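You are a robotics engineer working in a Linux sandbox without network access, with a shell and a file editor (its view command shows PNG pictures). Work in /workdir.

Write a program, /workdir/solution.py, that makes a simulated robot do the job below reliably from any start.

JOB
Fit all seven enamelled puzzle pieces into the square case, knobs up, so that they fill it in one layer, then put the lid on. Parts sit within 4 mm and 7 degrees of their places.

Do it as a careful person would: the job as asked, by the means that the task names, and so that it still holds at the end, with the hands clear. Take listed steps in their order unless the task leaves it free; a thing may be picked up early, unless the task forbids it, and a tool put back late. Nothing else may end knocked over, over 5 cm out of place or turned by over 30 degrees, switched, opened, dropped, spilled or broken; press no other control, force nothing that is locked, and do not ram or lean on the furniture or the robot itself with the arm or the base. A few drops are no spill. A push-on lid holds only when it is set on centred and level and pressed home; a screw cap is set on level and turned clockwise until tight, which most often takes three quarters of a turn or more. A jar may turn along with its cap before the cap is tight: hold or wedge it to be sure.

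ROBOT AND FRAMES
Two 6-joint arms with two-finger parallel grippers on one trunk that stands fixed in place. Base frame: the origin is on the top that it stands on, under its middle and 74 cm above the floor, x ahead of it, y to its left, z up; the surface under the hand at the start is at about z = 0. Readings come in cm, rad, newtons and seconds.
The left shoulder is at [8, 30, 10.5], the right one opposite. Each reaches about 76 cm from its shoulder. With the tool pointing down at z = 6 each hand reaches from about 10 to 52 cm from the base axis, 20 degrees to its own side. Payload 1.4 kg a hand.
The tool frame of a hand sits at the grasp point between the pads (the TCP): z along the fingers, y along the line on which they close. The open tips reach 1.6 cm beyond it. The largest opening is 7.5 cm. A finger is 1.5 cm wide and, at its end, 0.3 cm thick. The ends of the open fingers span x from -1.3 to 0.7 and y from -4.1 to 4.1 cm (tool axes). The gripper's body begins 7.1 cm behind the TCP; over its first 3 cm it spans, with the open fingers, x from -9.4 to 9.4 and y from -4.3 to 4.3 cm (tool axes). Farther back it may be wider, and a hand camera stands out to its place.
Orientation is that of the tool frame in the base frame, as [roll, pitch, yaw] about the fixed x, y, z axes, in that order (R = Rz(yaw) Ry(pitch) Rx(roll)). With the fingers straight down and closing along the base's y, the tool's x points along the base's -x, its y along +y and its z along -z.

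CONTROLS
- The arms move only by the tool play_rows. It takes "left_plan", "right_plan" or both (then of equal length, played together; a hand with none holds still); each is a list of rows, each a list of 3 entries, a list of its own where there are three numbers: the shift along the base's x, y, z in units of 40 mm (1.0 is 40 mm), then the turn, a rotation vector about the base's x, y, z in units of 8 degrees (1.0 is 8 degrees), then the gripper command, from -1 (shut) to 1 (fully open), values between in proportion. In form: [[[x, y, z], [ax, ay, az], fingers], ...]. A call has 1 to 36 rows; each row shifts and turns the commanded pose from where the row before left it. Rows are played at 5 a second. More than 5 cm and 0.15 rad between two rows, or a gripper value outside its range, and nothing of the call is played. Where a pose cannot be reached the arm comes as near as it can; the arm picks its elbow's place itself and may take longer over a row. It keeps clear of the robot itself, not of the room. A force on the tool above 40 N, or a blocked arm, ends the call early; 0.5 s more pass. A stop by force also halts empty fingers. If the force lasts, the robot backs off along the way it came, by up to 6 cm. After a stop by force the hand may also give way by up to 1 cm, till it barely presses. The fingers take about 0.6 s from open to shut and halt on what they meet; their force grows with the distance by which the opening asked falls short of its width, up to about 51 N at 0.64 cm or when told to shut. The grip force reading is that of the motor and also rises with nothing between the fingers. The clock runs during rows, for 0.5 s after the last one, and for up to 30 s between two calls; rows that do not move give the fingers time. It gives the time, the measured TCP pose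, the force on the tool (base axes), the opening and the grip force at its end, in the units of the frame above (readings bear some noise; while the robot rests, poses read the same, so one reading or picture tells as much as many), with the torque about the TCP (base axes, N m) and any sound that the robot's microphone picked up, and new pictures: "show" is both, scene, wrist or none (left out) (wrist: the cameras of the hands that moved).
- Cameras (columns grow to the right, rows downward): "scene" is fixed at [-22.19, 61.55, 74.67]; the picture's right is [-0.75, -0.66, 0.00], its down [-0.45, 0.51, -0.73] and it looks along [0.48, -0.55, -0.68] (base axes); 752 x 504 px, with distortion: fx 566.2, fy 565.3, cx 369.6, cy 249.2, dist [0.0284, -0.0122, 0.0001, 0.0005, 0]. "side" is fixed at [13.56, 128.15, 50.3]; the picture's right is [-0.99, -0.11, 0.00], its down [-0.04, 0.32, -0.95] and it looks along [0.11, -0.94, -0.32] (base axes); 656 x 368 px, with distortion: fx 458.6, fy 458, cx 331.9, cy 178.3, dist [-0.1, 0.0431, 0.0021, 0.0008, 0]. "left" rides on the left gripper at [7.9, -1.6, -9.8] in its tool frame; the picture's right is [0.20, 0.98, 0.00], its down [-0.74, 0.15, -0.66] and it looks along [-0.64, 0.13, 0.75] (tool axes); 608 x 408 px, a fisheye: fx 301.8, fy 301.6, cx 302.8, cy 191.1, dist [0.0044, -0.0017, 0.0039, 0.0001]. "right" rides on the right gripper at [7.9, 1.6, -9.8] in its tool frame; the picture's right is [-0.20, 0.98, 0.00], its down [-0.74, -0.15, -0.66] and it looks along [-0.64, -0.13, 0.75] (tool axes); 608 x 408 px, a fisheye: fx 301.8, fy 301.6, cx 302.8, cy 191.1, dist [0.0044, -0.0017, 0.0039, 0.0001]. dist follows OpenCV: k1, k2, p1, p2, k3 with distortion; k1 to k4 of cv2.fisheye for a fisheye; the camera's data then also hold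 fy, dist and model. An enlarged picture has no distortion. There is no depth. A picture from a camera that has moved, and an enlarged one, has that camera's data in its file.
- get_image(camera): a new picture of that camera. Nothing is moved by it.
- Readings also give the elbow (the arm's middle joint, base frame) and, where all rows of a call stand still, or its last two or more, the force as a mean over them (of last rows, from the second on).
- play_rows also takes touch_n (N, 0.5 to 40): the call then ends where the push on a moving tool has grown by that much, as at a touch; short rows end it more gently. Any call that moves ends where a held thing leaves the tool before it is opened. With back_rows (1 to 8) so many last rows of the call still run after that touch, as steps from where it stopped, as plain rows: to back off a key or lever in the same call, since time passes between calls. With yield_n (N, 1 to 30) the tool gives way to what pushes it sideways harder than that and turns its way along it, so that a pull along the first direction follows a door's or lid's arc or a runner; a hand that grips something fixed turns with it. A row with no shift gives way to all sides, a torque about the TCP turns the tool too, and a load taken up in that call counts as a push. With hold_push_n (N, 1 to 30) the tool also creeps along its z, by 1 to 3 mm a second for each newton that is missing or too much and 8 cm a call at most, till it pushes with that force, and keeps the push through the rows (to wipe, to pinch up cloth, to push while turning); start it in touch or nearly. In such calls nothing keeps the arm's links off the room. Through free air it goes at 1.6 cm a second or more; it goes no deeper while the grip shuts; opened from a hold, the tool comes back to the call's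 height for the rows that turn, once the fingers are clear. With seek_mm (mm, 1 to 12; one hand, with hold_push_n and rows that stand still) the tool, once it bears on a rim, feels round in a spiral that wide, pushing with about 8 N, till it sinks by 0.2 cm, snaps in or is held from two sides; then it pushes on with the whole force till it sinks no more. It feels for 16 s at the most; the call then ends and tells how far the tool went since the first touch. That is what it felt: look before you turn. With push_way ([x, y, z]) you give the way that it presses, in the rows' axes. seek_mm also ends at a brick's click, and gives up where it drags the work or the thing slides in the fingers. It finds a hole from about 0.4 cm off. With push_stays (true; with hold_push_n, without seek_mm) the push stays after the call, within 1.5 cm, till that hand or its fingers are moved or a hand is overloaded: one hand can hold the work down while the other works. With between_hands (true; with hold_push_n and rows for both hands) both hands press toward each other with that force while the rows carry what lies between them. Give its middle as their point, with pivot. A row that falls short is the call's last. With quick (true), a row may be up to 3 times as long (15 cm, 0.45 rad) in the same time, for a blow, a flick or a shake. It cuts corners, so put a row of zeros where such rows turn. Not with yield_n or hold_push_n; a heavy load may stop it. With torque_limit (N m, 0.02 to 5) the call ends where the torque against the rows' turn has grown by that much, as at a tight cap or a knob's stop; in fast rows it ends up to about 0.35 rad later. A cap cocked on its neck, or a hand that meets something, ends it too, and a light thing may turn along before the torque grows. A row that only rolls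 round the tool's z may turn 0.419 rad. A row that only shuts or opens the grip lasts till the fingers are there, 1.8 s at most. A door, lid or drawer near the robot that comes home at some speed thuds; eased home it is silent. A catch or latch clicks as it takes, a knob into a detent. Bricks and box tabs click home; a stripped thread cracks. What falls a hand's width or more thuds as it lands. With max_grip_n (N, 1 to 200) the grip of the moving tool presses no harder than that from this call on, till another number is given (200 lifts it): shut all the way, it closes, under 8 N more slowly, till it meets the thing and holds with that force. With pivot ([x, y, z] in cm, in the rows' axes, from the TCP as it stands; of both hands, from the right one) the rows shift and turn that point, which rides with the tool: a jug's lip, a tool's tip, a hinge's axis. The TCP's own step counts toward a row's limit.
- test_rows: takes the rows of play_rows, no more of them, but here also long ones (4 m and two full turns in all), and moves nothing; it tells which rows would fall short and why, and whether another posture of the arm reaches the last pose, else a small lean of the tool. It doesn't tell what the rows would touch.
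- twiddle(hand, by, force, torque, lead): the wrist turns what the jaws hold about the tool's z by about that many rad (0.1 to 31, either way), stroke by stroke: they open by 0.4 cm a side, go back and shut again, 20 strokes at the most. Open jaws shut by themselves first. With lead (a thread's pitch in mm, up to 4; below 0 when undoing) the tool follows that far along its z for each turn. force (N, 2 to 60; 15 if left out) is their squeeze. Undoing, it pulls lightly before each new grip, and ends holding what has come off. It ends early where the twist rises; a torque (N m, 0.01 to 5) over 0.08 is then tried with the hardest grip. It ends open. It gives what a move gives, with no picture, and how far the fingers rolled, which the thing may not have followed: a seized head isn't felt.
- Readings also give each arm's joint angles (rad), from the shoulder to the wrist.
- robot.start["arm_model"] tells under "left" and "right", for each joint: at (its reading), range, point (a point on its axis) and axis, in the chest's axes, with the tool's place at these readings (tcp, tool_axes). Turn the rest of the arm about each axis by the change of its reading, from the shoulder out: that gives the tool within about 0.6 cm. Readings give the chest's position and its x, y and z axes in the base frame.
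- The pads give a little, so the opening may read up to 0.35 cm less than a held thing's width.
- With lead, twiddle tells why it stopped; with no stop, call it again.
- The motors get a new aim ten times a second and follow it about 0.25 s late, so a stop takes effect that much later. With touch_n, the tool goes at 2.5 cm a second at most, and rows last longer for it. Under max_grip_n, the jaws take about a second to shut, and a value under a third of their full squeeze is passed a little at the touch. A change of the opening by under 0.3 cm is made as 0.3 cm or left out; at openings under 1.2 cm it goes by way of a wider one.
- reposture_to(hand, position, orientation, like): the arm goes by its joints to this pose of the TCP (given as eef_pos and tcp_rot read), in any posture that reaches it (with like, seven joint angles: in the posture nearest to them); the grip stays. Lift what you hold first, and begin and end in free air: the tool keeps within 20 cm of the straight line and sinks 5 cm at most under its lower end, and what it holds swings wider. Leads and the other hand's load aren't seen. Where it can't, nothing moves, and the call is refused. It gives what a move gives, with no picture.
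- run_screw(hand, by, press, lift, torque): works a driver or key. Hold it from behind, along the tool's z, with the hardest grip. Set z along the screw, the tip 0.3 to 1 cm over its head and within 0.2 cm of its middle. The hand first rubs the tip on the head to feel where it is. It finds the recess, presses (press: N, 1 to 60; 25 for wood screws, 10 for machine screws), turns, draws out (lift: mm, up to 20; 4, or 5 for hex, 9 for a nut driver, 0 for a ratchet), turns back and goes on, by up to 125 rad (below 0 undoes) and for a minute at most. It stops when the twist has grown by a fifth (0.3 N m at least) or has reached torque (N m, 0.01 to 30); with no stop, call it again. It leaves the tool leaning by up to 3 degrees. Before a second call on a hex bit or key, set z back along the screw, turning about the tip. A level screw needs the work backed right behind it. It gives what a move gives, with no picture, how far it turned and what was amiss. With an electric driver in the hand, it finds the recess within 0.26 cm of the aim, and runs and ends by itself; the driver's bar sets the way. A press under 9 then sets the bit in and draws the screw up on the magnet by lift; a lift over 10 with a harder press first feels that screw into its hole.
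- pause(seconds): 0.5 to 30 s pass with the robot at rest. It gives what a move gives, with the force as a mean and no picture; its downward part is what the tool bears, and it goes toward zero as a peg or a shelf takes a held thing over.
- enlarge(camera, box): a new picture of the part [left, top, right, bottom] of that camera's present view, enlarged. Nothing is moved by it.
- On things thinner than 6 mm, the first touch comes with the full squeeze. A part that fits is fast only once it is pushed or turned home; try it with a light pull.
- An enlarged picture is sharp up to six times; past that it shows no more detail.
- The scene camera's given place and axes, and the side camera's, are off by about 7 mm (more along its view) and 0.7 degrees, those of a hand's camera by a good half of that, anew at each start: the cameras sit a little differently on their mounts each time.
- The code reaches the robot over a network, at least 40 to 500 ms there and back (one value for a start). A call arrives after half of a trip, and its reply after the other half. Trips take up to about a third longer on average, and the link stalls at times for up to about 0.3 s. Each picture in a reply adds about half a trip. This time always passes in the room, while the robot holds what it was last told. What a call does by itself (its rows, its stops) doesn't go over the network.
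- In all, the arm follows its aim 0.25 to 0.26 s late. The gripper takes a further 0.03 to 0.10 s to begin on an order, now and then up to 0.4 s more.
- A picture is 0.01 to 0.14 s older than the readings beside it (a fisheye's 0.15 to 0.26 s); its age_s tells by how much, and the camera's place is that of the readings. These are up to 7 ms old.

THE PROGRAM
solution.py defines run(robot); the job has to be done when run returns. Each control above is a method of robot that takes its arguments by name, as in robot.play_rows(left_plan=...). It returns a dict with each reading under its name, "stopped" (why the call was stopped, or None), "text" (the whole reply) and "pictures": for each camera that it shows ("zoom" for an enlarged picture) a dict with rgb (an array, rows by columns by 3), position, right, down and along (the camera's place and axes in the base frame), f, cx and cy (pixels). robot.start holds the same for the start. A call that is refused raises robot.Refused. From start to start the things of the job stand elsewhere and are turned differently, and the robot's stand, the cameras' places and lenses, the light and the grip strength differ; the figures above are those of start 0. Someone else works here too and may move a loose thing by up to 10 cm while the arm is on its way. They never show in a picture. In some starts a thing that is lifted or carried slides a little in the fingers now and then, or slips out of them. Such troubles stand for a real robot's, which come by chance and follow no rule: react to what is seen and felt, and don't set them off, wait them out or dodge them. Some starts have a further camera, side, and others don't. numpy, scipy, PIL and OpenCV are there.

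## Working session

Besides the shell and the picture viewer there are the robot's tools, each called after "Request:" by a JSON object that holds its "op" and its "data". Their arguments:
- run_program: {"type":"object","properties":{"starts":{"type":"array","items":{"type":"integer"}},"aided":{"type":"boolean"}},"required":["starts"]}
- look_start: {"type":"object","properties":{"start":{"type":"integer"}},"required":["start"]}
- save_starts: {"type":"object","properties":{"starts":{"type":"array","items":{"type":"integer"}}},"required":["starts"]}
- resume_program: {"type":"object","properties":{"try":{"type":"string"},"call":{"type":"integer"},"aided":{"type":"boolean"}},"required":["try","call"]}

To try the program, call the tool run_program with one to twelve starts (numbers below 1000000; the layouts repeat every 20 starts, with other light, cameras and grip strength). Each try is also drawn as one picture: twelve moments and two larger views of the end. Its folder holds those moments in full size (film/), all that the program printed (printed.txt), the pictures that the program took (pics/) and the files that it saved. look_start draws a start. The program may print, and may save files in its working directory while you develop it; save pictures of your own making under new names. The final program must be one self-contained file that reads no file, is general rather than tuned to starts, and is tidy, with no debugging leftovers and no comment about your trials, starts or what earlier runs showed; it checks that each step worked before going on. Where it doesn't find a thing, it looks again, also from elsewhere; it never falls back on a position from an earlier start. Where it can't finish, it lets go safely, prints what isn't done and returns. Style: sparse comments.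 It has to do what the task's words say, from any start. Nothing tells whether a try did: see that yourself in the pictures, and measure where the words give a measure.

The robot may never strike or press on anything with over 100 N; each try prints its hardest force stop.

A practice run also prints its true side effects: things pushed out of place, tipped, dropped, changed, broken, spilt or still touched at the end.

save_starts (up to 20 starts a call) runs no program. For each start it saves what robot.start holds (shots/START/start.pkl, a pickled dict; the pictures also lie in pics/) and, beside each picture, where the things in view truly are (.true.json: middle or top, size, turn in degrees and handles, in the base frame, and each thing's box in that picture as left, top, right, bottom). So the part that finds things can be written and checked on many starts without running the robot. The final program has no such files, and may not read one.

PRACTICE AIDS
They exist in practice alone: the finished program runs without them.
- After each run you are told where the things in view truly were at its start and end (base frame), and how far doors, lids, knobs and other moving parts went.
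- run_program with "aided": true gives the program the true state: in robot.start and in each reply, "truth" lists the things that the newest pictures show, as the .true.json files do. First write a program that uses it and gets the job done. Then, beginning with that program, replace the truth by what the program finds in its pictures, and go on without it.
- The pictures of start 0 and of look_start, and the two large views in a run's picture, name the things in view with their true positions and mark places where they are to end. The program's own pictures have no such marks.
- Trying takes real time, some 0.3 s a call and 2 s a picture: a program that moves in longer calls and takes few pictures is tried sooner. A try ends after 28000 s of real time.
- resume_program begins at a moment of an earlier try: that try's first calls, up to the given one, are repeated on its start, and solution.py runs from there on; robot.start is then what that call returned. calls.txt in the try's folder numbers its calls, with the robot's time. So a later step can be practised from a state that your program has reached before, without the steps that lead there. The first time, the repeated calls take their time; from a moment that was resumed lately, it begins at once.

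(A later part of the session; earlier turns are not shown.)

```bash
cd /workdir/dev; cat src/c_vision.py
```

```text
# ------------------------------------------------------------------ vision

ROUGH = (1.5, 1.5, 1.5, 0.15, 0.15, 0.2)


class Picture:
    """A picture with its lens; the eye that took it tells where the camera is thought to be."""

    def __init__(self, data, eye):
        self.data, self.eye = data, eye
        self.size = np.array(data["rgb"].shape[1::-1])
        self.blurred = {}

    @property
    def pose(self):
        return self.eye.camera

    def project(self, points):
        c = (points - self.pose[:3, 3]) @ self.pose[:3, :3]
        r = np.hypot(c[..., 0], c[..., 1]) + 1e-9
        k = self.data.get("dist", (0, 0))
        t = np.arctan2(r, c[..., 2]) if self.data.get("model") == "fisheye" else r / np.maximum(c[..., 2], 0.3 * r)
        higher = k[2] + k[3] * t * t if len(k) == 4 else 0
        scale = t * (1 + t * t * (k[0] + t * t * (k[1] + t * t * higher))) / r
        focal = self.data["f"], self.data.get("fy", self.data["f"])
        return c[..., :2] * scale[..., None] * focal + (self.data["cx"], self.data["cy"])

    def pixel_size(self, point):
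        return norm(point - self.pose[:3, 3]) / self.data["f"]

    def colours(self, points, blur):
        """Colours at points of the room, smoothed by about blur cm."""
        pixels = blur / self.pixel_size(points.reshape(-1, 3)[::17].mean(0))
        sigma = 1.25 ** round(np.log(max(pixels ** 2 - 1.0, 0.1)) / 2 / np.log(1.25))
        if sigma not in self.blurred:
            self.blurred[sigma] = cv2.GaussianBlur(self.data["rgb"].astype(np.float32), (0, 0), sigma)
        return sample(self.blurred[sigma], self.project(points))

    def shows(self, points, solids=(), margin=0.0):
        uv = self.project(points)
        framed = ((uv > 3) & (uv < self.size - 4)).all(1)
        return framed & ~hidden(points, self.pose[:3, 3], self.eye.solids + list(solids), margin)


class Fit:
    """A pose fitted to a picture; info is its inverse covariance, as a shift and turn in its own frame."""

    def __init__(self, T, info, matched, visible):
        self.pose, self.info, self.matched = T, info, len(matched)
        self.quality = len(matched) / max(len(visible), 25)
        by_direction = np.linalg.eigvals(np.linalg.solve(visible.T @ visible + 4 * np.eye(2), matched.T @ matched))
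        self.good = self.quality > 0.5 and by_direction.real.min() > 0.3

    def turn_to(self, model, T):
        """Picks, of the poses that look alike, the one nearest to T."""
        period = 2 * np.pi / model.symmetry
        turn = spin(round(yaw_of(inv(self.pose) @ T) / period) * period)
        own = np.kron(np.eye(2), turn[:3, :3])
        self.pose, self.info = self.pose @ turn, own.T @ self.info @ own


class Guess:
    """A pose and how far it may be off: shifts and turns along its own axes or those of the pose axes."""

    def __init__(self, T, spread=ROUGH, axes=None):
        own = np.eye(6) if axes is None else np.kron(np.eye(2), axes[:3, :3].T @ T[:3, :3])
        self.pose, self.info = T, own.T @ np.diag(np.array(spread) ** -2.0) @ own


def fit(picture, parts, guess, solids=(), start=None, coarsest=0.16):
    """Fits a rigid group of (model, place in the group) to its contours, from coarse to fine."""
    T, eye = guess.pose if start is None else start, picture.pose[:3, 3]
    finest = max(0.03, 1.1 * picture.pixel_size(T[:3, 3]))
    levels = [h for h in (0.32, 0.16, 0.08, 0.04) if finest <= h <= coarsest] or [0.16]
    for h in np.repeat(levels, 2):
        own = [[planes @ inv(T @ place) for planes in model.solids] for model, place in parts]
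        found = []
        for i, (model, place) in enumerate(parts):
            blockers = sum(own[:i] + own[i + 1:], list(solids))
            points, tangents, shifts, weight, visible = model.contours(picture, T @ place, h, blockers)
            tangents = tangents @ place[:3, :3].T
            planes = unit(np.cross(apply(T @ place, points + shifts) - eye, tangents @ T[:3, :3].T))
            found.append(np.c_[apply(place, points), planes, tangents[:, :2], weight, visible])
        points, planes, tangents, weight, visible = np.hsplit(np.concatenate(found), [3, 6, 8, 9])
        for scale in (2, 2, 1, 1):
            error = ((apply(T, points) - eye) * planes).sum(1, keepdims=True)
            J = np.c_[planes @ T[:3, :3], np.cross(points, planes @ T[:3, :3])]
            w = weight / (1 + (error / (scale * h)) ** 2) ** 2 / (2 * h) ** 2
            info = J.T @ (J * w)
            d = -np.linalg.solve(info + guess.info, (J * w * error).sum(0) + guess.info @ unpose(inv(guess.pose) @ T))
            T = T @ pose(d[:3], d[3:])
    matched = (visible > 0) & (weight > 0.3) & (np.abs(error) < h + 0.015)
    return Fit(T, info, tangents[matched[:, 0]], tangents[visible[:, 0] > 0])


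def alone(model):
    return [(model, np.eye(4))]


def grid(half, spacing):
    x = np.arange(-int(half / spacing), int(half / spacing) + 1) * spacing
    return np.stack(np.broadcast_arrays(x[None], x[:, None], 0.0), -1)


def peaks(score, least, count):
    tops = np.argwhere((score == cv2.dilate(score, np.ones((7, 7), np.uint8))) & (score > least))
    return sorted(map(tuple, tops), key=lambda at: -score[at])[:count]


class Overview:
    """A picture laid flat over the table, to find places worth a closer look."""

    SPACING = 0.5
    POINTS = grid(78, SPACING)[:, 78:235] + [28, 0, 2.2]

    def __init__(self, picture):
        self.picture, self.rgb = picture, picture.colours(self.POINTS, 0.12)
        points = self.POINTS.reshape(-1, 3)
        steep = unit(picture.pose[:3, 3] - points)[:, 2] > 0.35
        steep[steep] = picture.shows(points[steep])
        self.visible = steep.reshape(self.POINTS.shape[:2])

    def free(self, solids):
        points, free, eye = self.POINTS[self.visible], self.visible.copy(), self.picture.pose[:3, 3]
        free[free] = ~hidden(points + 4 * unit(points - eye), eye, solids, 0.7)
        return free

    def frames(self, solids):
        """Poses, from the camera, of square frames of red wood: the case or the lid."""
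        wood = np.float32(redness(self.rgb, 0.8) * self.free(solids))
        yaws, scores = np.arange(9) * np.pi / 18, []
        for yaw in yaws:
            r = np.abs(apply(spin(-yaw), grid(13, self.SPACING))).max(-1)
            ring, beside = np.abs(r - 7.8) < 0.9, np.abs(r - 7.8) < 2.5
            scores.append(cv2.filter2D(wood, -1, ring / ring.sum() - 0.5 * beside / beside.sum()))
        best, which = np.max(scores, 0), np.argmax(scores, 0)
        return [inv(self.picture.pose) @ flat(*self.POINTS[at][:2], 0, yaws[which[at]]) for at in peaks(best, 0.2, 3)]

    def blobs(self, solids):
        """Places, from the camera, where the colour is none of the greys and tans of table and felt."""
        log = np.log(self.rgb + 25)
        tint, tan = log[..., ::2] - log[..., 1:2], np.array([0.5, -0.87])
        odd = norm(tint - (tint @ tan).clip(-0.1, 0.6)[..., None] * tan, axis=-1)
        odd = (odd - np.median(odd[self.visible]) - 0.08).clip(0, 0.2) * 5 * self.free(solids)
        odd = cv2.GaussianBlur(np.float32(odd), (0, 0), 1.3 / self.SPACING)
        return [inv(self.picture.pose) @ pose(self.POINTS[at]) for at in peaks(odd, 0.06, 12)]


def relief(rgb, mask, spacing):
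    """Colours relative to those around them, at even contrast; zero outside the mask."""
    mask = np.float32(mask)[..., None]

    def around(values):
        both = cv2.GaussianBlur(np.dstack([values * mask, mask]), (0, 0), 0.6 / spacing)
        return both[..., :-1] / (both[..., -1:] + 1e-3)

    detail = tones(rgb, 0.6)
    detail -= around(detail)
    return detail * mask / np.sqrt(around((detail ** 2).sum(-1, keepdims=True)) + 0.1 ** 2)


class Patch:
    """A part of a picture, laid flat in the plane of the pose T, in which to look for painted tops."""

    SPACING = 0.15

    def __init__(self, picture, T, half, solids=()):
        self.pose, self.eye = T, (inv(T) @ picture.pose)[:3, 3]
        points = apply(T, grid(half, self.SPACING))
        self.shown = picture.shows(points.reshape(-1, 3), solids).reshape(points.shape[:2])
        self.rgb = picture.colours(points, 0.1)
        self.relief = relief(self.rgb, self.shown, self.SPACING)

    def behind(self, image, points):
        """The values of an image of the patch where points, given in its frame, are seen."""
        rays = np.float32(points - self.eye)
        uv = self.eye[:2] - rays[..., :2] * self.eye[2] / rays[..., 2:]
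        return sample(image, uv / self.SPACING + len(image) // 2)

    def scorer(self, model):
        """A function that tells, for poses in the patch's frame, how well the model matches."""
        points = grid(model.radius, self.SPACING)
        top = (outside(model.footprint, points) < 0) & (norm(points, axis=-1) > model.knob_radius)
        expected, every = relief(model.colours(points, 0.1), top, self.SPACING), 1 + int(model.radius / 3.5)
        points, expected = (a[::every, ::every][top[::every, ::every]] for a in (points, expected))

        def score(poses):
            seen = self.behind(self.relief, apply(poses.reshape(-1, 4, 4), points))
            return seen.reshape(*poses.shape[:-2], -1) @ expected.ravel() / len(points)

        return score

    def matches(self, model, reach, yaws, count):
        """The best few (score, pose), sought on a grid and then improved by trying nearby poses."""
        score, rng = self.scorer(model), np.random.default_rng(0)
        poses = pose(grid(reach, 0.2 + 0.03 * model.radius).reshape(-1, 1, 3), yaws[:, None] * UP)
        scores, found = np.array([score(row) for row in poses.swapaxes(0, 1)]).T, []
        for _ in range(count):
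            T = poses.reshape(-1, 4, 4)[scores.argmax()]
            scores[norm(poses - T, axis=(2, 3)) < 0.7] = -1
            for shrink in (1, 1, 1, 0.7, 0.7, 0.5, 0.35, 0.25):
                d = rng.normal(size=(60, 7)) * np.array([0.12, 0.12, 0, 0.12, 0.12, 0.06, 0.03]) * shrink
                d[0] = 0
                tried = pose(d[:, 6:] * (T[:3, 3] - self.eye)) @ T @ pose(d[:, :3], d[:, 3:6])
                T = tried[(score(tried) + 0.4 * tried[:, 2, 2]).argmax()]
            found.append((score(T), self.pose @ T))
        return sorted(found, key=lambda match: -match[0])


def identify(picture, spot, models, reach=3.0):
    """Models and fits of the things that lie near the spot, the best first."""
    patch, matches, fits = Patch(picture, pose(spot), max(model.radius for model in models) + reach + 1), [], []
    for model in models:
        yaws = np.arange(0, 2 * np.pi / model.symmetry - 0.01, np.pi / 12)
        matches += [(*match, model) for match in patch.matches(model, reach, yaws, 3)]
    for _, T, model in sorted(matches, key=lambda match: -match[0])[:3]:
        found = fit(picture, alone(model), Guess(flat(*T[:3, 3], yaw_of(T)), (1.5, 1.5, 1.5, 0.3, 0.3, 0.2)), start=T)
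        if found.good and picture.shows(apply(found.pose, model.points[model.telling])).mean() > 0.7:
            fits.append((model, found))
    fits.sort(key=lambda f: -f[1].quality)
    return [f for i, f in enumerate(fits) if all(norm(step(f[1].pose, g[1].pose)[:2]) > 2 for g in fits[:i])]


def locate(picture, parts, guess, solids=()):
    """Like fit, but also where the guess is a cm or two off."""
    model, first, rough = parts[0][0], fit(picture, parts, guess, solids), Guess(guess.pose)
    if first.good and first.quality > 0.75:
        return first
    if model is CASE:
        start = fit(picture, parts, rough, solids, coarsest=0.32).pose
        fits = [fit(picture, parts, Guess(start), solids, coarsest=0.32)]
    else:
        matches = Patch(picture, guess.pose, model.radius + 3, solids).matches(model, 2.2, np.arange(-2, 3) * 0.13, 4)
        fits = [fit(picture, parts, rough, solids, T) for _, T in matches[:2]]
    return max([first] + fits, key=lambda found: found.good * found.matched * (1.2 if found is first else 1))


def tint_of(rgb):
    return -np.diff(np.log(np.float32(rgb) + 8), axis=-1)


def off_tint(tint, colour, low, high):
    """How far a tint is from that of the colour, taken low to high times as strong."""
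    wanted = tint_of(colour)
    strength = (tint * wanted).sum(-1, keepdims=True) / ((wanted * wanted).sum(-1, keepdims=True) + 1e-3)
    return norm(tint - strength.clip(low, high) * wanted, axis=-1)


class Silhouette(Patch):
    """A part of a picture that faces the camera, in which to look for a piece in any posture by its colours."""

    def __init__(self, picture, spot, solids):
        T, ray = picture.pose.copy(), unit(picture.pose[:3, 3] - spot)
        across = unit(np.cross(T[:3, 1], ray))
        T[:3] = np.c_[across, np.cross(ray, across), ray, spot]
        super().__init__(picture, T, 12, solids)
        tint, glare = tint_of(self.rgb), self.rgb[..., :2].min(-1) > 215
        self.image = np.float32(np.dstack([tint, off_tint(tint, TABLE, 0, 1.6), self.shown & ~glare]))

    def agreement(self, seen, colours, low):
        """From 1 where the colours are seen to -1 where table or felt is; 0 where the view is blocked or dazzled."""
        return ((seen[..., 2] - off_tint(seen[..., :2], colours, low, 1.6)) / 0.3).clip(-1, 1) * seen[..., 3]

    def brass(self, radius):
        """The area of bare brass round the middle."""
        near = norm(grid(12, self.SPACING), axis=-1) < radius
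        return self.agreement(self.image[near], BRASS, 1.1).clip(0).sum() * self.SPACING ** 2

    def cover(self, model, poses, every=1):
        """For each pose, the model's area that agrees with the picture, less that which does not; and its whole area."""
        points, normals = np.hsplit(model.skin[::every], 2)
        local, painted, knob = inv(self.pose) @ poses, (normals[:, 2] > 0) & (points[:, 2] < 0.1), points[:, 2] > 0.1
        view = unit(self.eye - local[:, :3, 3])[:, None] @ local[:, :3, :3]
        area = every * (view * normals).sum(-1).clip(0)
        area[:, knob] *= outside(model.footprint, points[knob] - view * points[knob, 2:] / (view[..., 2:] + 1e-9)) > 0
        colours = np.where(painted[:, None], model.colours(points, 0.15), BRASS)
        agreement = self.agreement(self.behind(self.image, apply(local, points)), colours,
                                   np.where(painted, 0.5, 1.1)[:, None])
        return np.array([(area * agreement).sum(1), area.sum(1)])


def unmirrored(picture, model, found, solids):
    """A flat pattern looks much the same in two poses; the brass of the sides and the knob tells them apart."""
    spot, T = found.pose[:3, 3], found.pose.copy()
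    ray = unit(spot - picture.pose[:3, 3])
    T[:3, :3] = (np.eye(3) - 2 * np.outer(ray, ray)) @ T[:3, :3] * [1, 1, -1]
    other = fit(picture, alone(model), Guess(T, (1.5, 1.5, 1.5, 0.3, 0.3, 0.2)))
    area = Silhouette(picture, spot, solids).cover(model, np.array([found.pose, other.pose]))[0]
    DEBUG.note("mirror", model.name, found.quality, other.quality, area, tilt_of(found.pose), tilt_of(other.pose))  #D
    return other if other.good and other.quality > found.quality - 0.05 and area[1] > area[0] + 3 else found


def postures(model):
    """Poses in which a piece rests: upright, on an edge, or over on its knob and an edge."""
    found = [pose(model.thickness * UP)]
    for *normal, offset in model.footprint:
        for tilt in (np.pi / 2, np.pi / 2 + np.arctan2(-offset - model.knob_radius, model.top)):
            T = pose(turn=tilt * np.cross(UP, normal))
            found.append(lifted(T, -apply(T, model.corners)[:, 2].min()))
    return np.array(found)


def polish(views, model, T, spread):
    """Improves a pose by trying nearby ones; returns the area that agrees, its share and the pose."""
    rng = np.random.default_rng(0)
    for shrink in np.geomspace(1, 0.2, 14):
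        d = rng.normal(size=(50, 6)) * np.array(spread) * shrink
        d[0] = 0
        area, whole = sum(view.cover(model, stepped(T, d)) for view in views)
        T = stepped(T, d[area.argmax()])
    return area.max(), area.max() / whole[area.argmax()], T


def posture_in(views, model, spot):
    """The pose near the spot that agrees best with all the views, as polish gives it."""
    places = grid(0.5 * model.radius + 1.2, 0.2 * model.radius).reshape(-1, 1, 3) + [*spot[:2], FLOOR / 2]
    places, starts = pose(places, np.outer(np.arange(18) * np.pi / 9, UP)).reshape(-1, 4, 4), []
    for posture in postures(model):
        area = sum(view.cover(model, places @ posture, 3)[0] for view in views)
        starts += list(places[area.argsort()[-2:]] @ posture)
    spread = np.repeat([0.05 * model.radius, 0.07], 3)
    return max((polish(views, model, T, spread) for T in starts), key=lambda found: found[0])
```

```bash
cd /workdir/dev; cat src/d_arm.py src/e_world.py
```

```text
# -------------------------------------------------------- cameras and arms

# How far the joints keep from their limits on long moves.
SLACK = 0.1


class Setback(Exception):
    """A step did not work, so things have to be looked at and planned again."""


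def camera_pose(data):
    axes = np.array([data["right"], data["down"], data["along"]]).T
    return pose(data["position"], Rotation.from_matrix(axes).as_rotvec())


class Eye:
    """A camera that is fixed in the room."""

    def __init__(self, robot, name):
        self.robot, self.name, self.solids = robot, name, []
        self.lens = robot.start["pictures"][name]
        self.camera = camera_pose(self.lens)

    def picture(self, data):
        DEBUG.picture(self, data)  #D
        return Picture(data, self)

    def look(self):
        return self.picture(self.robot.get_image(camera=self.name)["pictures"][self.name])

    def zoom(self, point, radius):
        """An enlarged picture round the point; the whole view if the point is not in it."""
        view = Picture(self.lens, self)
        uv = view.project(prism(circle(radius), -0.5, 0.5) + point)
        low, high = uv.min(0).clip(0).round(), np.minimum(uv.max(0), view.size).round()
        if (high - low).min() < 12 or (high - low).max() > 380:
            return self.look()
        reply = self.robot.enlarge(camera=self.name, box=np.r_[low, high].astype(int).tolist())
        return self.picture(reply["pictures"]["zoom"])


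class Arm(Eye):
    """An arm with its camera. Joint angles are as read; hand and camera poses are corrected by the world's filter."""

    def __init__(self, robot, side, world, states):
        super().__init__(robot, side)
        self.world, self.states = world, states
        self.q = joint_angles(robot.start, side)
        self.mount = inv(forward(side, self.q)) @ self.camera
        self.width, self.fingers = robot.start[side + "_width"], 1.0
        self.held = self.seen = self.hold = self.held_width = None
        self.lag, self.aim, self.shunned = 0.0, forward(side, self.q), []
        self.refresh()

    def refresh(self):
        steady, passing, mounting = self.world.errors[self.states].reshape(3, 6)
        self.offsets = steady + passing
        self.frames = chain(self.name, self.q + self.offsets)
        self.hand = self.frames[-1]
        self.camera = self.hand @ self.mount @ pose(mounting[:3], mounting[3:])
        self.solids = hand_solids(self.hand, self.width)
        if self.held:
            self.held.pose = self.camera @ self.seen
            self.hold = inv(self.hand) @ self.held.pose

    def carry(self, thing, T):
        """Notes that the thing is in the fingers, at the pose T; it rides with the camera from now on."""
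        self.held, self.seen = thing, inv(self.camera) @ T
        self.refresh()

    def by_faces(self):
        return abs(self.hold[1, 2]) > 0.7

    def read(self, reply):
        q = joint_angles(reply, self.name)
        self.world.arm_moved(self, np.abs(q - self.q))
        self.q, self.width = q, reply[self.name + "_width"]
        self.refresh()

    def play(self, steps, rest=2):
        """Plays shifts and turns of the commanded pose, then rests for some rows."""
        rows = [[(d[:3] / 4).tolist(), (np.degrees(d[3:]) / 8).tolist(), self.fingers]
                for d in list(steps) + [np.zeros(6)] * rest]
        for first in range(0, len(rows), 36):
            reply = self.robot.play_rows(**{self.name + "_plan": rows[first:first + 36]})
            self.read(reply)
            DEBUG.reply(self, reply)  #D
            if self.held and abs(self.width - self.held_width) > 0.5:
                lost, self.held = self.held, None
                self.world.doubt(lost)
                raise Setback(f"the {lost.model.name} is not in the fingers")
            if reply["stopped"] or "out of reach" in reply["text"]:
                self.shunned.append(self.aim)
                raise Setback(f"the {self.name} arm was stopped: {reply['stopped'] or 'out of reach'}")

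    def follow(self, path, pace=3.0):
        """Moves through the path's joint angles, by about pace cm a row at most; slower the straighter the elbow."""
        self.ease()
        fine = [q for a, b in zip([self.q] + path, path)
                for q in np.linspace(a, b, int(np.abs(b - a).sum() / 0.012) + 2)[1:]]
        last, elbow, steps = forward(self.name, self.q), self.q[2], []
        for i, q in enumerate(fine):
            T = forward(self.name, q)
            d = step(last, T)
            if norm(d[:3]) > pace or norm(d[3:]) > 0.12 or abs(q[2] - elbow) > 0.075 * q[2] or i == len(fine) - 1:
                steps.append(d)
                last, elbow = T, q[2]
        self.aim = last
        self.play(steps)

    def open_to(self, width):
        self.fingers = width / 3.75 - 1
        self.play([], rest=4)

    def grip(self, thing, grasp, width):
        """Shuts the fingers on a thing that is so wide where the grasp, a hand pose in its frame, takes it."""
        self.open_to(0)
        DEBUG.note("gripped", self.width)  #D
        self.held_width = width
        self.carry(thing, self.hand @ inv(grasp))
        self.rise(2.2)

    def joints_for(self, H, margin=0.01):
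        """Joint angles that come nearest to the hand pose, leaned outward as far as elbow and wrist demand."""
        axis = unit(np.cross(H[:3, 3] - SHOULDER[self.name], UP))
        q = inverse(self.name, stepped(H, np.outer(np.arange(0, 0.9, 0.01), np.r_[0, 0, 0, axis]))) - self.offsets
        possible = (q[:, 2] > LOWEST[2] + margin) & (q[:, 3] < HIGHEST[3] - margin)
        if not possible.any():
            raise Setback(f"the {self.name} arm cannot reach a pose")
        return q[possible.argmax()].clip(LOWEST + margin, HIGHEST - margin)

    def outline(self, q):
        """Corner points of the fingers and of what they hold."""
        points = np.concatenate(finger_corners(self.width))
        if self.held:
            points = np.r_[points, apply(self.hold, self.held.model.corners)]
        return apply(forward(self.name, q + self.offsets), points)

    def raised(self, q, floor):
        H = forward(self.name, q + self.offsets)
        for height in np.arange(0.4, 14, 0.4):
            if self.outline(q)[:, 2].min() >= floor:
                break
            q = self.joints_for(lifted(H, height), SLACK)
        return q

    def drawn_out(self, q):
        """The same hand pose, but far enough from the arm's base for the wrist to turn."""
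        H = forward(self.name, q + self.offsets)
        out = (H[:3, 3] - SHOULDER[self.name]) * [1, 1, 0]
        return q if norm(out) > 17 else self.joints_for(pose(17 * unit(out) - out) @ H, SLACK)

    def travel(self, goal, descend=True):
        """Goes up, over whatever lies on the way, and down to the joint angles of the goal."""
        def way(start, end):
            between = np.linspace(self.drawn_out(start), self.drawn_out(end), int(np.abs(end - start).max() / 0.15) + 2)
            return [start, *between, end]

        floor = self.world.height_under([self.outline(q) for q in way(self.q, goal)], self.held) + 1.1
        path = way(self.raised(self.q, floor), self.raised(goal, floor))
        self.follow([self.raised(q, floor) for q in path] + [goal] * descend)

    def hover(self, H):
        """Goes to the hand pose, or as far above it as keeps the hand clear."""
        self.travel(self.joints_for(H, SLACK), descend=False)

    def steer(self, H, tolerance, tries=4):
        """Corrects the hand's pose by its readings; the soft joints take up part of each correction."""
        for _ in range(tries):
            q = self.joints_for(H)
            lack = step(forward(self.name, self.q), forward(self.name, q))
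            DEBUG.note("steer", lack * [1, 1, 1, 57, 57, 57])  #D
            if norm(lack * [1, 1, 0.3, 2, 2, 5]) < tolerance:
                break
            self.follow([q if norm(lack[:3]) > 0.5 else self.q + 0.8 * (q - self.q)], pace=1.0)

    def lower(self, H, push=0.8):
        """Sinks toward the hand pose in short, corrected steps; returns the height that is left.

        Where something holds the hand up, the command goes push cm further, some 9 N a cm, till the next move.
        """
        most, spent, lag = np.repeat([0.4, 0.025], 3), np.zeros(6), -0.4
        while lag < push and self.hand[2, 3] > H[2, 3] + 0.12:
            height = self.hand[2, 3]
            d = (spent + 0.6 * (lag < 0.15) * step(self.hand, H)).clip(-most, most) - spent
            spent += d
            d[2] = -0.3
            self.play([d], rest=1)
            sunk = height - self.hand[2, 3]
            lag = 0 if sunk > 0.22 else lag + 0.3 - sunk
            DEBUG.note("lower", step(self.hand, H) * [1, 1, 1, 57, 57, 57], lag, self.force)  #D
        self.lag = lag
        return self.hand[2, 3] - H[2, 3]

    def ease(self):
        lag, self.lag = self.lag, 0.0
        if lag > 0.3:
            self.play([np.r_[0.7 * lag * UP, 0, 0, 0]])

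    def rise(self, height=3.0):
        self.follow([self.joints_for(lifted(self.hand, up)) for up in np.linspace(0, height, 4)[1:]], pace=1.0)


# ------------------------------------------------------------------- world


class Thing:
    def __init__(self, model, states):
        self.model, self.states = model, states
        self.pose = None
        self.sure = self.lead = False
        self.slot = self.place = None
        self.tried, self.views = [], []

    def solids(self):
        return [planes @ inv(self.pose) for planes in self.model.solids]

    def hull(self):
        return solid(apply(self.pose, self.model.corners))

    def tumbled(self):
        return tilt_of(self.pose) > 0.8


class World:
    """A Kalman filter over the poses of the things and the errors of the arms' readings.

    Each arm has steady joint offsets, passing ones (play and sag) and an offset of its camera.
    """

    OFFSETS, PASSING = np.radians([(1, 1.5, 2, 2.8, 1.8, 2), (0.2, 0.25, 0.25, 0.3, 0.35, 0.2)])

    def __init__(self):
        models = CASE, LID, LARGE, LARGE, MEDIUM, SLANTED, SMALL, SMALL, SQUARE
        self.things = [Thing(model, slice(36 + 6 * i, 42 + 6 * i)) for i, model in enumerate(models)]
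        self.case, self.lid, *self.pieces = self.things
        self.errors = np.zeros(36)
        spread = np.r_[self.OFFSETS, self.PASSING, 0.3, 0.3, 0.45, [0.007] * 3]
        self.cov = np.diag(np.r_[spread, spread, np.ones(6 * len(models))] ** 2)

    def anchor(self, thing, T):
        """Starts the thing's estimate anew; the case always stands level on the table."""
        spread = np.repeat([10.0, 0.5], 3)
        if thing is self.case:
            T, spread[2:5] = flat(T[0, 3], T[1, 3], 0, yaw_of(T)), (0.03, 0.001, 0.001)
        thing.pose, thing.sure, thing.lead = T, True, False
        self.cov[thing.states], self.cov[:, thing.states] = 0, 0
        self.cov[thing.states, thing.states] = np.diag(spread ** 2)
        self.carry_along()

    def doubt(self, thing):
        """The thing has to be found again; its last pose is the lead."""
        thing.sure, thing.lead, thing.slot, thing.place, thing.views = False, True, None, None, []

    def seat(self, piece, slot, T):
        place = inv(self.case.pose) @ T
        piece.slot, piece.place = slot, flat(*place[:2, 3], PIECE_TOP, yaw_of(place))
        self.carry_along()

    def nudged(self, thing):
        self.cov[thing.states, thing.states] += np.diag([0.2, 0.2, 0, 0, 0, 0.02]) ** 2

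    def seated(self):
        return [thing for thing in self.pieces if thing.place is not None]

    def loose(self):
        return [thing for thing in self.pieces if thing.place is None]

    def missing(self):
        return [thing for thing in self.things if not thing.sure]

    def carry_along(self):
        for thing in self.seated():
            thing.pose = self.case.pose @ thing.place

    def arm_moved(self, arm, change):
        passing = np.arange(6, 12) + arm.states.start
        keep = np.exp(-change / [0.01, 0.2, 0.2, 0.2, 0.2, 0.2] - change.sum())
        self.errors[passing] *= keep
        self.cov[passing] *= keep[:, None]
        self.cov[:, passing] *= keep
        self.cov[passing, passing] += self.PASSING ** 2 * (1 - keep ** 2)

    def sensitivity(self, arm, thing, T):
        """How a sighting of the thing at the pose T by the arm's camera depends on the states."""
        def turning(axes, points):
            return np.c_[np.cross(axes, T[:3, 3] - points), axes].T

        joints = turning(np.einsum("jab,jb->ja", arm.frames[:6, :3, :3], AXES[:6]), arm.frames[:6, :3, 3])
        axes = arm.camera[:3, :3].T
        H = np.zeros((6, len(self.cov)))
        H[:, arm.states] = -np.c_[joints, joints, np.c_[axes, 0 * axes].T, turning(axes, arm.camera[:3, 3])]
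        H[:, thing.states] = np.eye(6)
        return H

    def noise(self, arm, found):
        own = np.kron(np.eye(2), found.pose[:3, :3])
        floor = np.repeat([0.01, 0.001], 3) * max(norm(step(arm.camera, found.pose)[:3]) - 17, 1.8)
        return own @ inv(found.info + 0.1 * np.eye(6)) @ own.T + np.diag(floor ** 2)

    def guess(self, arm, thing):
        """Where the arm's camera should see the thing, with a generous margin."""
        H = self.sensitivity(arm, thing, thing.pose)
        spread = 2 * np.sqrt(np.diag(H @ self.cov @ H.T)) + np.repeat([0.2, 0.01], 3)
        return Guess(thing.pose, np.minimum(spread, ROUGH), np.eye(4))

    def expects(self, arm, thing, found):
        H, miss = self.sensitivity(arm, thing, found.pose), step(thing.pose, found.pose)
        DEBUG.note("expects", arm.name, thing.model.name, found.quality, miss * [1, 1, 1, 57, 57, 57], miss @ np.linalg.solve(H @ self.cov @ H.T + self.noise(arm, found), miss))  #D
        return miss @ np.linalg.solve(H @ self.cov @ H.T + self.noise(arm, found), miss) < 25

    def absorb(self, arm, thing, found):
        if not (thing.sure and self.expects(arm, thing, found)):
            self.anchor(thing, found.pose)
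        H, noise = self.sensitivity(arm, thing, found.pose), self.noise(arm, found)
        gain = self.cov @ H.T @ inv(H @ self.cov @ H.T + noise)
        rest = np.eye(len(self.cov)) - gain @ H
        self.cov = rest @ self.cov @ rest.T + gain @ noise @ gain.T
        change = gain @ step(thing.pose, found.pose)
        self.errors += change[:36]
        for other in self.things:
            if other.sure:
                other.pose = stepped(other.pose, change[other.states])
        self.carry_along()
        arm.refresh()

    def others(self, *skip):
        return [thing for thing in self.things if thing.sure and thing not in skip]

    def solids(self, *skip):
        return [planes for thing in self.others(*skip) for planes in thing.solids()]

    def lying_on(self, thing, *skip):
        """The loose things that lie on the thing, or in it."""
        def covers(other):
            edges = np.linspace(other.model.outline, np.roll(other.model.outline, 1, 0), 12).reshape(-1, 2)
            points = apply(inv(thing.pose) @ other.pose, at_height(edges, -other.model.thickness))
            over = outside(thing.model.footprint, points) < -0.3
            return over.any() and points[over, 2].mean() > -0.5

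        loose = [] if thing.tumbled() else self.others(thing, self.case, *self.seated(), *skip)
        return [other for other in loose if covers(other)]

    def height_under(self, outlines, skip):
        """The highest top near any of the outlines; that of the lid while something is not found."""
        height = 6.0 if self.missing() else 1.5
        for thing in self.others(skip):
            model, T = thing.model, thing.pose
            for points in outlines:
                middle = points[:, :2].mean(0)
                if norm(T[:2, 3] - middle) < model.radius + norm(points[:, :2] - middle, axis=1).max() + 2:
                    height = max(height, T[2, 3] + model.top, apply(T, model.corners)[:, 2].max())
        return height
```

```bash
cd /workdir/dev; cat src/f_plan.py; cat debug.py probe7.py; cat t_tum3.py t_tum4.py; cat env.sh sum2.sh
```

```text
# ---------------------------------------------------------------- planning

SLOTS = [(model, flat(x, y, PIECE_TOP, np.radians(yaw))) for model, x, y, yaw in (
    (LARGE, 4.218, 0, 90), (LARGE, 0, 4.218, 180), (MEDIUM, -5.091, -5.091, 135), (SLANTED, 1.8, -5.4, 0),
    (SMALL, -5.709, 3.6, -90), (SQUARE, -3.6, 0, 0), (SMALL, 0, -2.109, 0))]
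# The first pieces go close to the walls, which leaves the play to the last ones.
SPREAD = 1.02

# A grasp is a turn about the knob and a lean about the line on which the fingers close.
TURNS, LEANS = np.radians(list(itertools.product(range(0, 360, 10), (-14, -7, 0, 7, 14, 21, 28, 35)))).T
KNOB_FRAMES = pose(np.outer(1.0 + 0.3 * np.abs(LEANS), UP), np.outer(TURNS, UP))
PAD = pose([0.2, 0, -0.9])
LEANED = spin(LEANS, 1) @ DOWN @ PAD
GRASPS = KNOB_FRAMES @ LEANED
LEAN_COST = (LEANS / 0.5) ** 4 + 0.3 * (LEANS / 0.5) ** 2
REGRASP_COST = 2.0
OPENING, FACE_OPENING = 1.8, 4.4
# The arms' bases and the pole between them, and how far the gripper's body and camera keep from each.
POSTS, BERTHS = np.array([(6, 30), (6, -30), (0, 0)]), np.array([10.3, 10.3, 7.5])
BODY = at_height(np.array(list(itertools.product((-9.4, -4.7, 0, 4.7, 9.4), (-4.3, 0, 4.3)))), -7.1)
WRIST = at_height(square(4) - [4.4, 0], -21)

Plan = namedtuple("Plan", "cost arm thing grasp")


def grasp_poses(T):
    """Hand poses for all grasps: first square to the knob, then with the fingers closing level."""
    frames = T @ KNOB_FRAMES
    skew = np.array([0 * TURNS, -np.arctan2(frames[:, 2, 1], frames[:, 2, 2])])
    return frames @ pose(np.abs(skew)[..., None] * UP) @ spin(skew, 0) @ LEANED, skew


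def crowding(H, points):
    return ((BERTHS - norm(apply(H, points)[..., None, :2] - POSTS, axis=-1)).clip(0).max((-1, -2)) / 1.5) ** 2


def strain(arm, H, lift, margin=0.05):
    """How near the hand poses, and lift cm above them, are to the arm's limits or to where it was stopped before."""
    room = np.minimum(*(joint_room(inverse(arm.name, lifted(H, up)) - arm.offsets) for up in (0, lift)))
    cost = ((0.3 - room).clip(0) / 0.25) ** 2 + crowding(H, np.r_[BODY[[0, 2, 3, 5, 6, 8]], [(7.9, 0, -9.8)]])
    for T in arm.shunned:
        cost = cost + 2 * np.exp(-(((H - T)[..., :2, :] * [2, 2, 2, 0.2]) ** 2).sum((-1, -2)))
    return np.where(room > margin, cost, np.inf)


def clear(H, width, solids):
    """Whether the hand keeps off the solids and the boards."""
    fingers = [np.linspace(c[:4], c[4:8], 3).reshape(-1, 3) for c in finger_corners(width)]
    fingers += [np.linspace(c[4:8], c[8:], 7).reshape(-1, 3) for c in finger_corners(width)]
    points = apply(H, np.concatenate(fingers + [BODY]))
    return points[:, 2].min() > 1.2 and all(outside(planes, points).min() > 0.15 for planes in solids)


def variants(model, T):
    return T @ spin(np.arange(model.symmetry) * 2 * np.pi / model.symmetry)


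def pick_costs(arm, thing):
    H, skew = grasp_poses(thing.pose)
    cost = strain(arm, H, 1.5) + LEAN_COST + 6 * skew ** 2
    if thing.model.symmetry < 4:
        cost += 0.35 * np.cos(TURNS) ** 2
    for tried_arm, (_, i) in thing.tried:
        if tried_arm is arm:
            cost += np.exp(4 * (np.cos(TURNS - TURNS[i]) - 1)) * np.where(LEANS == LEANS[i], 1.2, 0.7)
    return cost


def place_costs(arm, model, goals):
    return strain(arm, goals[:, None] @ GRASPS, 3.0 if model is LID else 2.4)


def direct_cost(arms, thing, goal):
    goals = variants(thing.model, goal)
    return min((pick_costs(arm, thing).min(0) + place_costs(arm, thing.model, goals)).min() for arm in arms)


def choose_pattern(world, arms):
    """The slots in the case's frame, in the quarter turn of the pattern that is easiest on the arms."""
    def cost(slots):
        table = np.array([[min(direct_cost(arms, thing, world.case.pose @ T), 2 * REGRASP_COST)
                           if thing.model is model else 99 for thing in world.pieces] for model, T in slots])
        return table[linear_sum_assignment(table)].sum()

    return min(([(model, turn @ T) for model, T in SLOTS] for turn in QUARTERS), key=cost)


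def staging(world, arms, thing, goal):
    """Level poses for the thing on free parts of the table, and the cost of going on from each to the goal."""
    model, near = thing.model, (thing.pose[:3, 3] + goal[:3, 3] + [20, 0, 0]) / 3
    points = np.array(list(itertools.product(range(16, 47, 3), range(-30, 31, 3), [FLOOR + model.thickness])))
    room = np.min([norm(points[:, None, :2] - POSTS, axis=-1).min(1) - 9]
                  + [outside(column(apply(other.pose, other.model.corners)[:, :2]), points)
                     for other in world.things if other is not thing and other.pose is not None], 0)
    badness = 0.02 * norm(points - near, axis=1) + 3 * (model.radius + 1.5 - room).clip(0)
    best = badness.argsort()[:36]
    yaws = np.arange(0, 2 * np.pi / model.symmetry - 0.01, np.pi / 6)
    spots = pose(points[best, None], np.outer(yaws, UP)).reshape(-1, 4, 4)
    onward = np.min([place_costs(arm, model, spots) + place_costs(arm, model, variants(model, goal)).min(0) + LEAN_COST
                     for arm in arms], (0, 2))
    return spots, onward.clip(max=20) + badness[best].repeat(len(yaws))


def cheapest(world, arm, thing, goals, extra):
    """The best plan of this arm that takes the thing to one of the goals and touches nothing else."""
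    total = (place_costs(arm, thing.model, goals) + np.reshape(extra, (-1, 1)))[:, None] + pick_costs(arm, thing)
    picks, solids = grasp_poses(thing.pose)[0], world.solids(thing)
    fixed = world.solids(*world.loose(), world.lid)
    width = 2 * thing.model.knob_radius + OPENING
    for grasp in zip(*np.unravel_index(total.min(0).argsort(None), total.shape[1:])):
        i = total[(..., *grasp)].argmin()
        if np.isinf(total[i][grasp]):
            break
        if clear(picks[grasp], width, solids) and clear(goals[i] @ GRASPS[grasp[1]], width - 0.6, fixed):
            return Plan(total[i][grasp], arm, thing, grasp)
    return Plan(np.inf, arm, thing, None)


def plan_pick(world, arms, things, goal):
    """Plans a grasp that brings one of the things to the goal or, where none serves both ends, to a better place."""
    plans = [cheapest(world, arm, thing, variants(thing.model, goal), 0) for arm in arms for thing in things]
    if min(plan.cost for plan in plans) > REGRASP_COST:
        for thing in things:
            spots, onward = staging(world, arms, thing, goal)
            plans += [cheapest(world, arm, thing, spots, REGRASP_COST + onward) for arm in arms]
    best = min(plans, key=lambda plan: plan.cost)
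    if np.isinf(best.cost):
        world.doubt(best.thing)
        raise Setback(f"no arm can take the {best.thing.model.name}")
    return best


def plan_face_grasp(world, arms, piece):
    """Arm, hand pose in the piece's frame, roll and opening that put a finger on either face of a tumbled piece."""
    model, rolls, solids = piece.model, np.arange(-2, 3) * 0.25, world.solids()
    points = grid(model.radius, 0.1 * model.radius).reshape(-1, 1, 1, 3) - UP * model.thickness / 2
    turns = spin(np.arange(24) * np.pi / 12)[:, None] @ spin(np.array([-1, 1]) * np.pi / 2, 0)
    pads = (pose(points) @ turns).reshape(-1, 4, 4)
    inside, knob = -outside(model.footprint, pads[:, :3, 3]), inv(pads)[:, :3, 3]
    ahead = apply(inv(pads), model.corners)[..., 2]
    usable = (inside > 0.3) & (knob[:, [0, 2]].max(1) > 1.6) & (ahead.min(1) > -3)
    H = piece.pose @ pads[usable, None] @ spin(rolls, 0) @ PAD
    cost = (3 * (1 - inside).clip(0) + (2.7 - ahead.max(1)).clip(0))[usable, None]
    cost = cost + (rolls / 0.35) ** 2 + 3 * (1 + H[..., 2, 2]) + crowding(H, WRIST)
    cost = np.array([[cost + strain(arm, H, 2) + extra for extra in (0, 1)] for arm in arms])
    for a, narrow, i, j in zip(*np.unravel_index(cost.argsort(None)[:(cost < 8).sum()], cost.shape)):
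        opening = FACE_OPENING - 1.2 * narrow
        if clear(H[i, j], opening, solids):
            DEBUG.note("face grasp", arms[a].name, cost[a, narrow, i, j], inside[usable][i], rolls[j], opening, H[i, j, :3, 2], H[i, j, :3, 3])  #D
            return arms[a], pads[usable][i], rolls[j], opening
    world.doubt(piece)
    raise Setback(f"no arm can take the tumbled {model.name}")


def play_round(model, places, seated):
    """The least gap between the piece, at each of the places in the case, and the walls or the seated pieces."""
    corners = apply(places, at_height(model.outline, 0))
    gap = CASE_INNER - np.abs(corners[..., :2]).max((-1, -2))
    for other in seated:
        ours = apply(inv(other.place), corners)
        theirs = apply(inv(places) @ other.place, at_height(other.model.outline, 0))
        apart = [(points @ shape.footprint[:, :3].T + shape.footprint[:, 3]).min(-2).max(-1)
                 for shape, points in ((other.model, ours), (model, theirs))]
        gap = np.minimum(gap, np.maximum(*apart))
    return gap


def roomiest(model, place, seated, enough, span):
    """The place within span cm that has enough play, or the most, and lies nearest; and that play."""
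    shifts = grid(span, 0.02).reshape(-1, 3)
    places = pose(shifts) @ place
    gap = play_round(model, places, seated)
    best = (gap.clip(max=enough) - 0.1 * norm(shifts, axis=1)).argmax()
    return places[best], gap[best]


def offset_from(model, slot, place):
    """Shift and turn of the place from the slot."""
    return np.abs(min((unpose(inv(T) @ place) for T in variants(model, slot)), key=lambda d: abs(d[5])))

import pickle, time
class _Debug:
    job=None; log=[]; lines=[]; t=0; calls=0; setbacks=0; on=False
    def begin(s,robot): s.robot=robot; s.on=True; s.log=[]; s.lines=[]; s.t0=time.time(); s.setbacks=0
    def fmt(s,a):
        if isinstance(a,(float,np.floating)): return '%.2f'%a
        if isinstance(a,np.ndarray): return '['+' '.join('%.2f'%v for v in a.ravel())+']'
        return str(a)
    def note(s,*a): s.lines.append('%6.1f p%d '%(s.t,len(s.log)-1)+' '.join(s.fmt(v) for v in a))
    def reply(s,arm,r):
        s.t=r['time']; arm.force=np.array(r[arm.name+'_force'])
        if r['stopped'] or 'reach' in r['text']: s.note('TEXT',r['stopped'],[l for l in r['text'].split('\n') if 'reach' in l])
    def picture(s,eye,data):
        if data is None: return
        d=dict(data); d['rgb']=cv2.imencode('.png',data['rgb'])[1]
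        s.log.append(dict(eye=eye.name,data=d,camera=eye.camera.copy(),solids=list(eye.solids),q=getattr(eye,'q',None),width=getattr(eye,'width',None),hand=getattr(eye,'hand',None),t=s.t,
            things=[(t.model.name,t.pose,t.sure,t.place) for t in s.job.world.things] if s.job else None,errors=s.job.world.errors.copy() if s.job else None))
    def truth(s,arm,goal):
        tr=s.robot.get_image(camera='scene').get('truth') if 'truth' in s.robot.start else None
        if not tr: return
        c=[t for t in tr if 'case' in t['name']]; l=[t for t in tr if 'enamelled lid' in t['name']]
        if c and l: s.note('TRUTH lid-case',np.array(l[0]['centre'])-c[0]['centre']-[0,0,3.25],(l[0]['yaw']-c[0]['yaw']+45)%90-45,l[0]['tilt'],'believed',step(s.job.case.pose@goal,s.job.lid.pose)*[1,1,1,57,57,57])
    def true_at(s,T):
        tr=s.robot.get_image(camera='scene').get('truth') if 'truth' in s.robot.start else None
        if not tr: return
        t=min([t for t in tr if 'triangle' in t['name'] or 'block' in t['name']],key=lambda t:norm(np.array(t['centre'])-T[:3,3]))
        s.note('TRUE',t['name'],t['centre'],'tilt',t['tilt'],t['foot_top_z'])
    def setback(s,e):
        s.note('SETBACK',e); s.setbacks+=1
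        if s.setbacks>MAXSET: raise RuntimeError('too many setbacks')
    def end(s):
        s.note('END real %.0f s'%(time.time()-s.t0),'errors',(s.job.world.errors.reshape(6,6)*np.array([[57.3]*6,[57.3]*6,[1,1,1,57.3,57.3,57.3]]*2)))
        open('notes.txt','w').write('\n'.join(s.lines)+'\n'); pickle.dump(s.log,open('log.pkl','wb'))
        print('real %.0f s, %d pictures, %d setbacks'%(time.time()-s.t0,len(s.log),s.setbacks))
DEBUG=_Debug(); MAXSET=30

class Faulty(Job):
    FLIP=0.4; DROPS=1
    def deliver(self, arm):
        thing=arm.held; rng=self.rng
        if thing is not self.lid and not arm.by_faces() and getattr(thing,'drops',0)<(1 if thing.model in (LARGE,SLANTED) else 2) and not getattr(thing,'fell',0):
            thing.drops=getattr(thing,'drops',0)+1
            best=None
            for _ in range(60):
                on=self.lid if rng.random()<0.8 else self.case
                r=(CASE_OUTER+rng.uniform(0.3,0.4*thing.model.radius)) if on is self.lid else 7.5+rng.uniform(-1.5,1.5)
                p=apply(on.pose@QUARTERS[rng.integers(4)],np.array([[r,rng.uniform(-6,6),0]]))[0]
                H=flat(p[0],p[1],on.pose[2,3]+on.model.top+1.1+1.8+(3 if thing.model in (LARGE,MEDIUM,SQUARE) else 0),rng.uniform(0,6.28))@inv(arm.hold)
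                if strain(arm,H,1)<0.9 and 17<p[0]<48 and abs(p[1])<46: best=H; break
            if best is not None:
                self.use(arm); arm.hover(best)
                DEBUG.note('INJECT drop',thing.model.name,on.model.name,thing.pose[:3,3])
                arm.held=None; self.world.doubt(thing); arm.open_to(4); arm.rise(2)
                DEBUG.true_at(thing.pose)
                return
        if arm.by_faces(): thing.fell=1
        if arm.by_faces() and rng.random()<self.FLIP and not getattr(thing,'flipped',0):
            thing.flipped=1; DEBUG.note('INJECT flip',thing.model.name)
            arm.carry(thing,thing.pose@pose([0,0,-1.8],[0,0,0])@spin(np.pi,1))
            self.set_down(arm,self.case.pose); DEBUG.true_at(thing.pose); return
        super().deliver(arm)
def run(robot):
    global MAXSET; MAXSET=45
    DEBUG.begin(robot); job=Faulty(robot); DEBUG.job=job; job.rng=np.random.default_rng(int(robot.start['left_eef_pos'][0]*1000))
    try: job.work()
    finally: DEBUG.end()
from t_tum2 import *
C=cases(['039']); pickle.dump([(r,m.name,*x) for r,m,*x in C],open('/tmp/cases.pkl','wb'))
seen=[]; ims=[]
for k,(r,m,spot,c,tilt,ls,nxt) in enumerate(C):
    if any(r==a and norm(c-b)<0.3 for a,b in seen) or tilt<20: continue
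    seen.append((r,c)); print(k,r,m.name,spot,c,tilt)
from t_tum2 import *
C=pickle.load(open('/tmp/cases.pkl','rb')); ims=[]
for k in map(int,sys.argv[1:]):
    r,m,spot,c,tilt,ls,nxt=C[k]; m=MODEL[m]
    views=[view(l,spot) for l in ls]; a,q,T=posture_in(views,m,spot)
    box=apply(T,np.r_[(m.outline.min(0)+m.outline.max(0))/2,-0.1][None])[0]
    print(k,r,m.name,'%.0f %.2f'%(a,q),box-c,'tilt %.0f'%np.degrees(tilt_of(T)),tilt)
    for l,v in zip(ls,views):
        g=v.agreement(v.image,BRASS,1.1)[30:-30,30:-30][::-1,::1]
        ims+=[crop(logpic(l),m,T),np.uint8(127+127*g)[...,None].repeat(3,2)]
montage(ims,8,size=(195,195))
export MALLOC_MMAP_THRESHOLD_=1000000000 MALLOC_TRIM_THRESHOLD_=2000000000 OPENBLAS_NUM_THREADS=1
cd /workdir/dev
export PYTHONPATH=/workdir/dev:$PYTHONPATH
for d in /workdir/runs/$1_*; do echo == $d; grep -E "INJECT flip|TRUE.*tilt ([4-9][0-9]|1[0-9][0-9])|SETBACK|posture|face grasp|again|lay flat" $d/notes.txt | sed -e 's/ triangle//; s/ piece//; s/ block//; s/stopped in row.*hand)://' | cut -c1-${2:-125}; done
```

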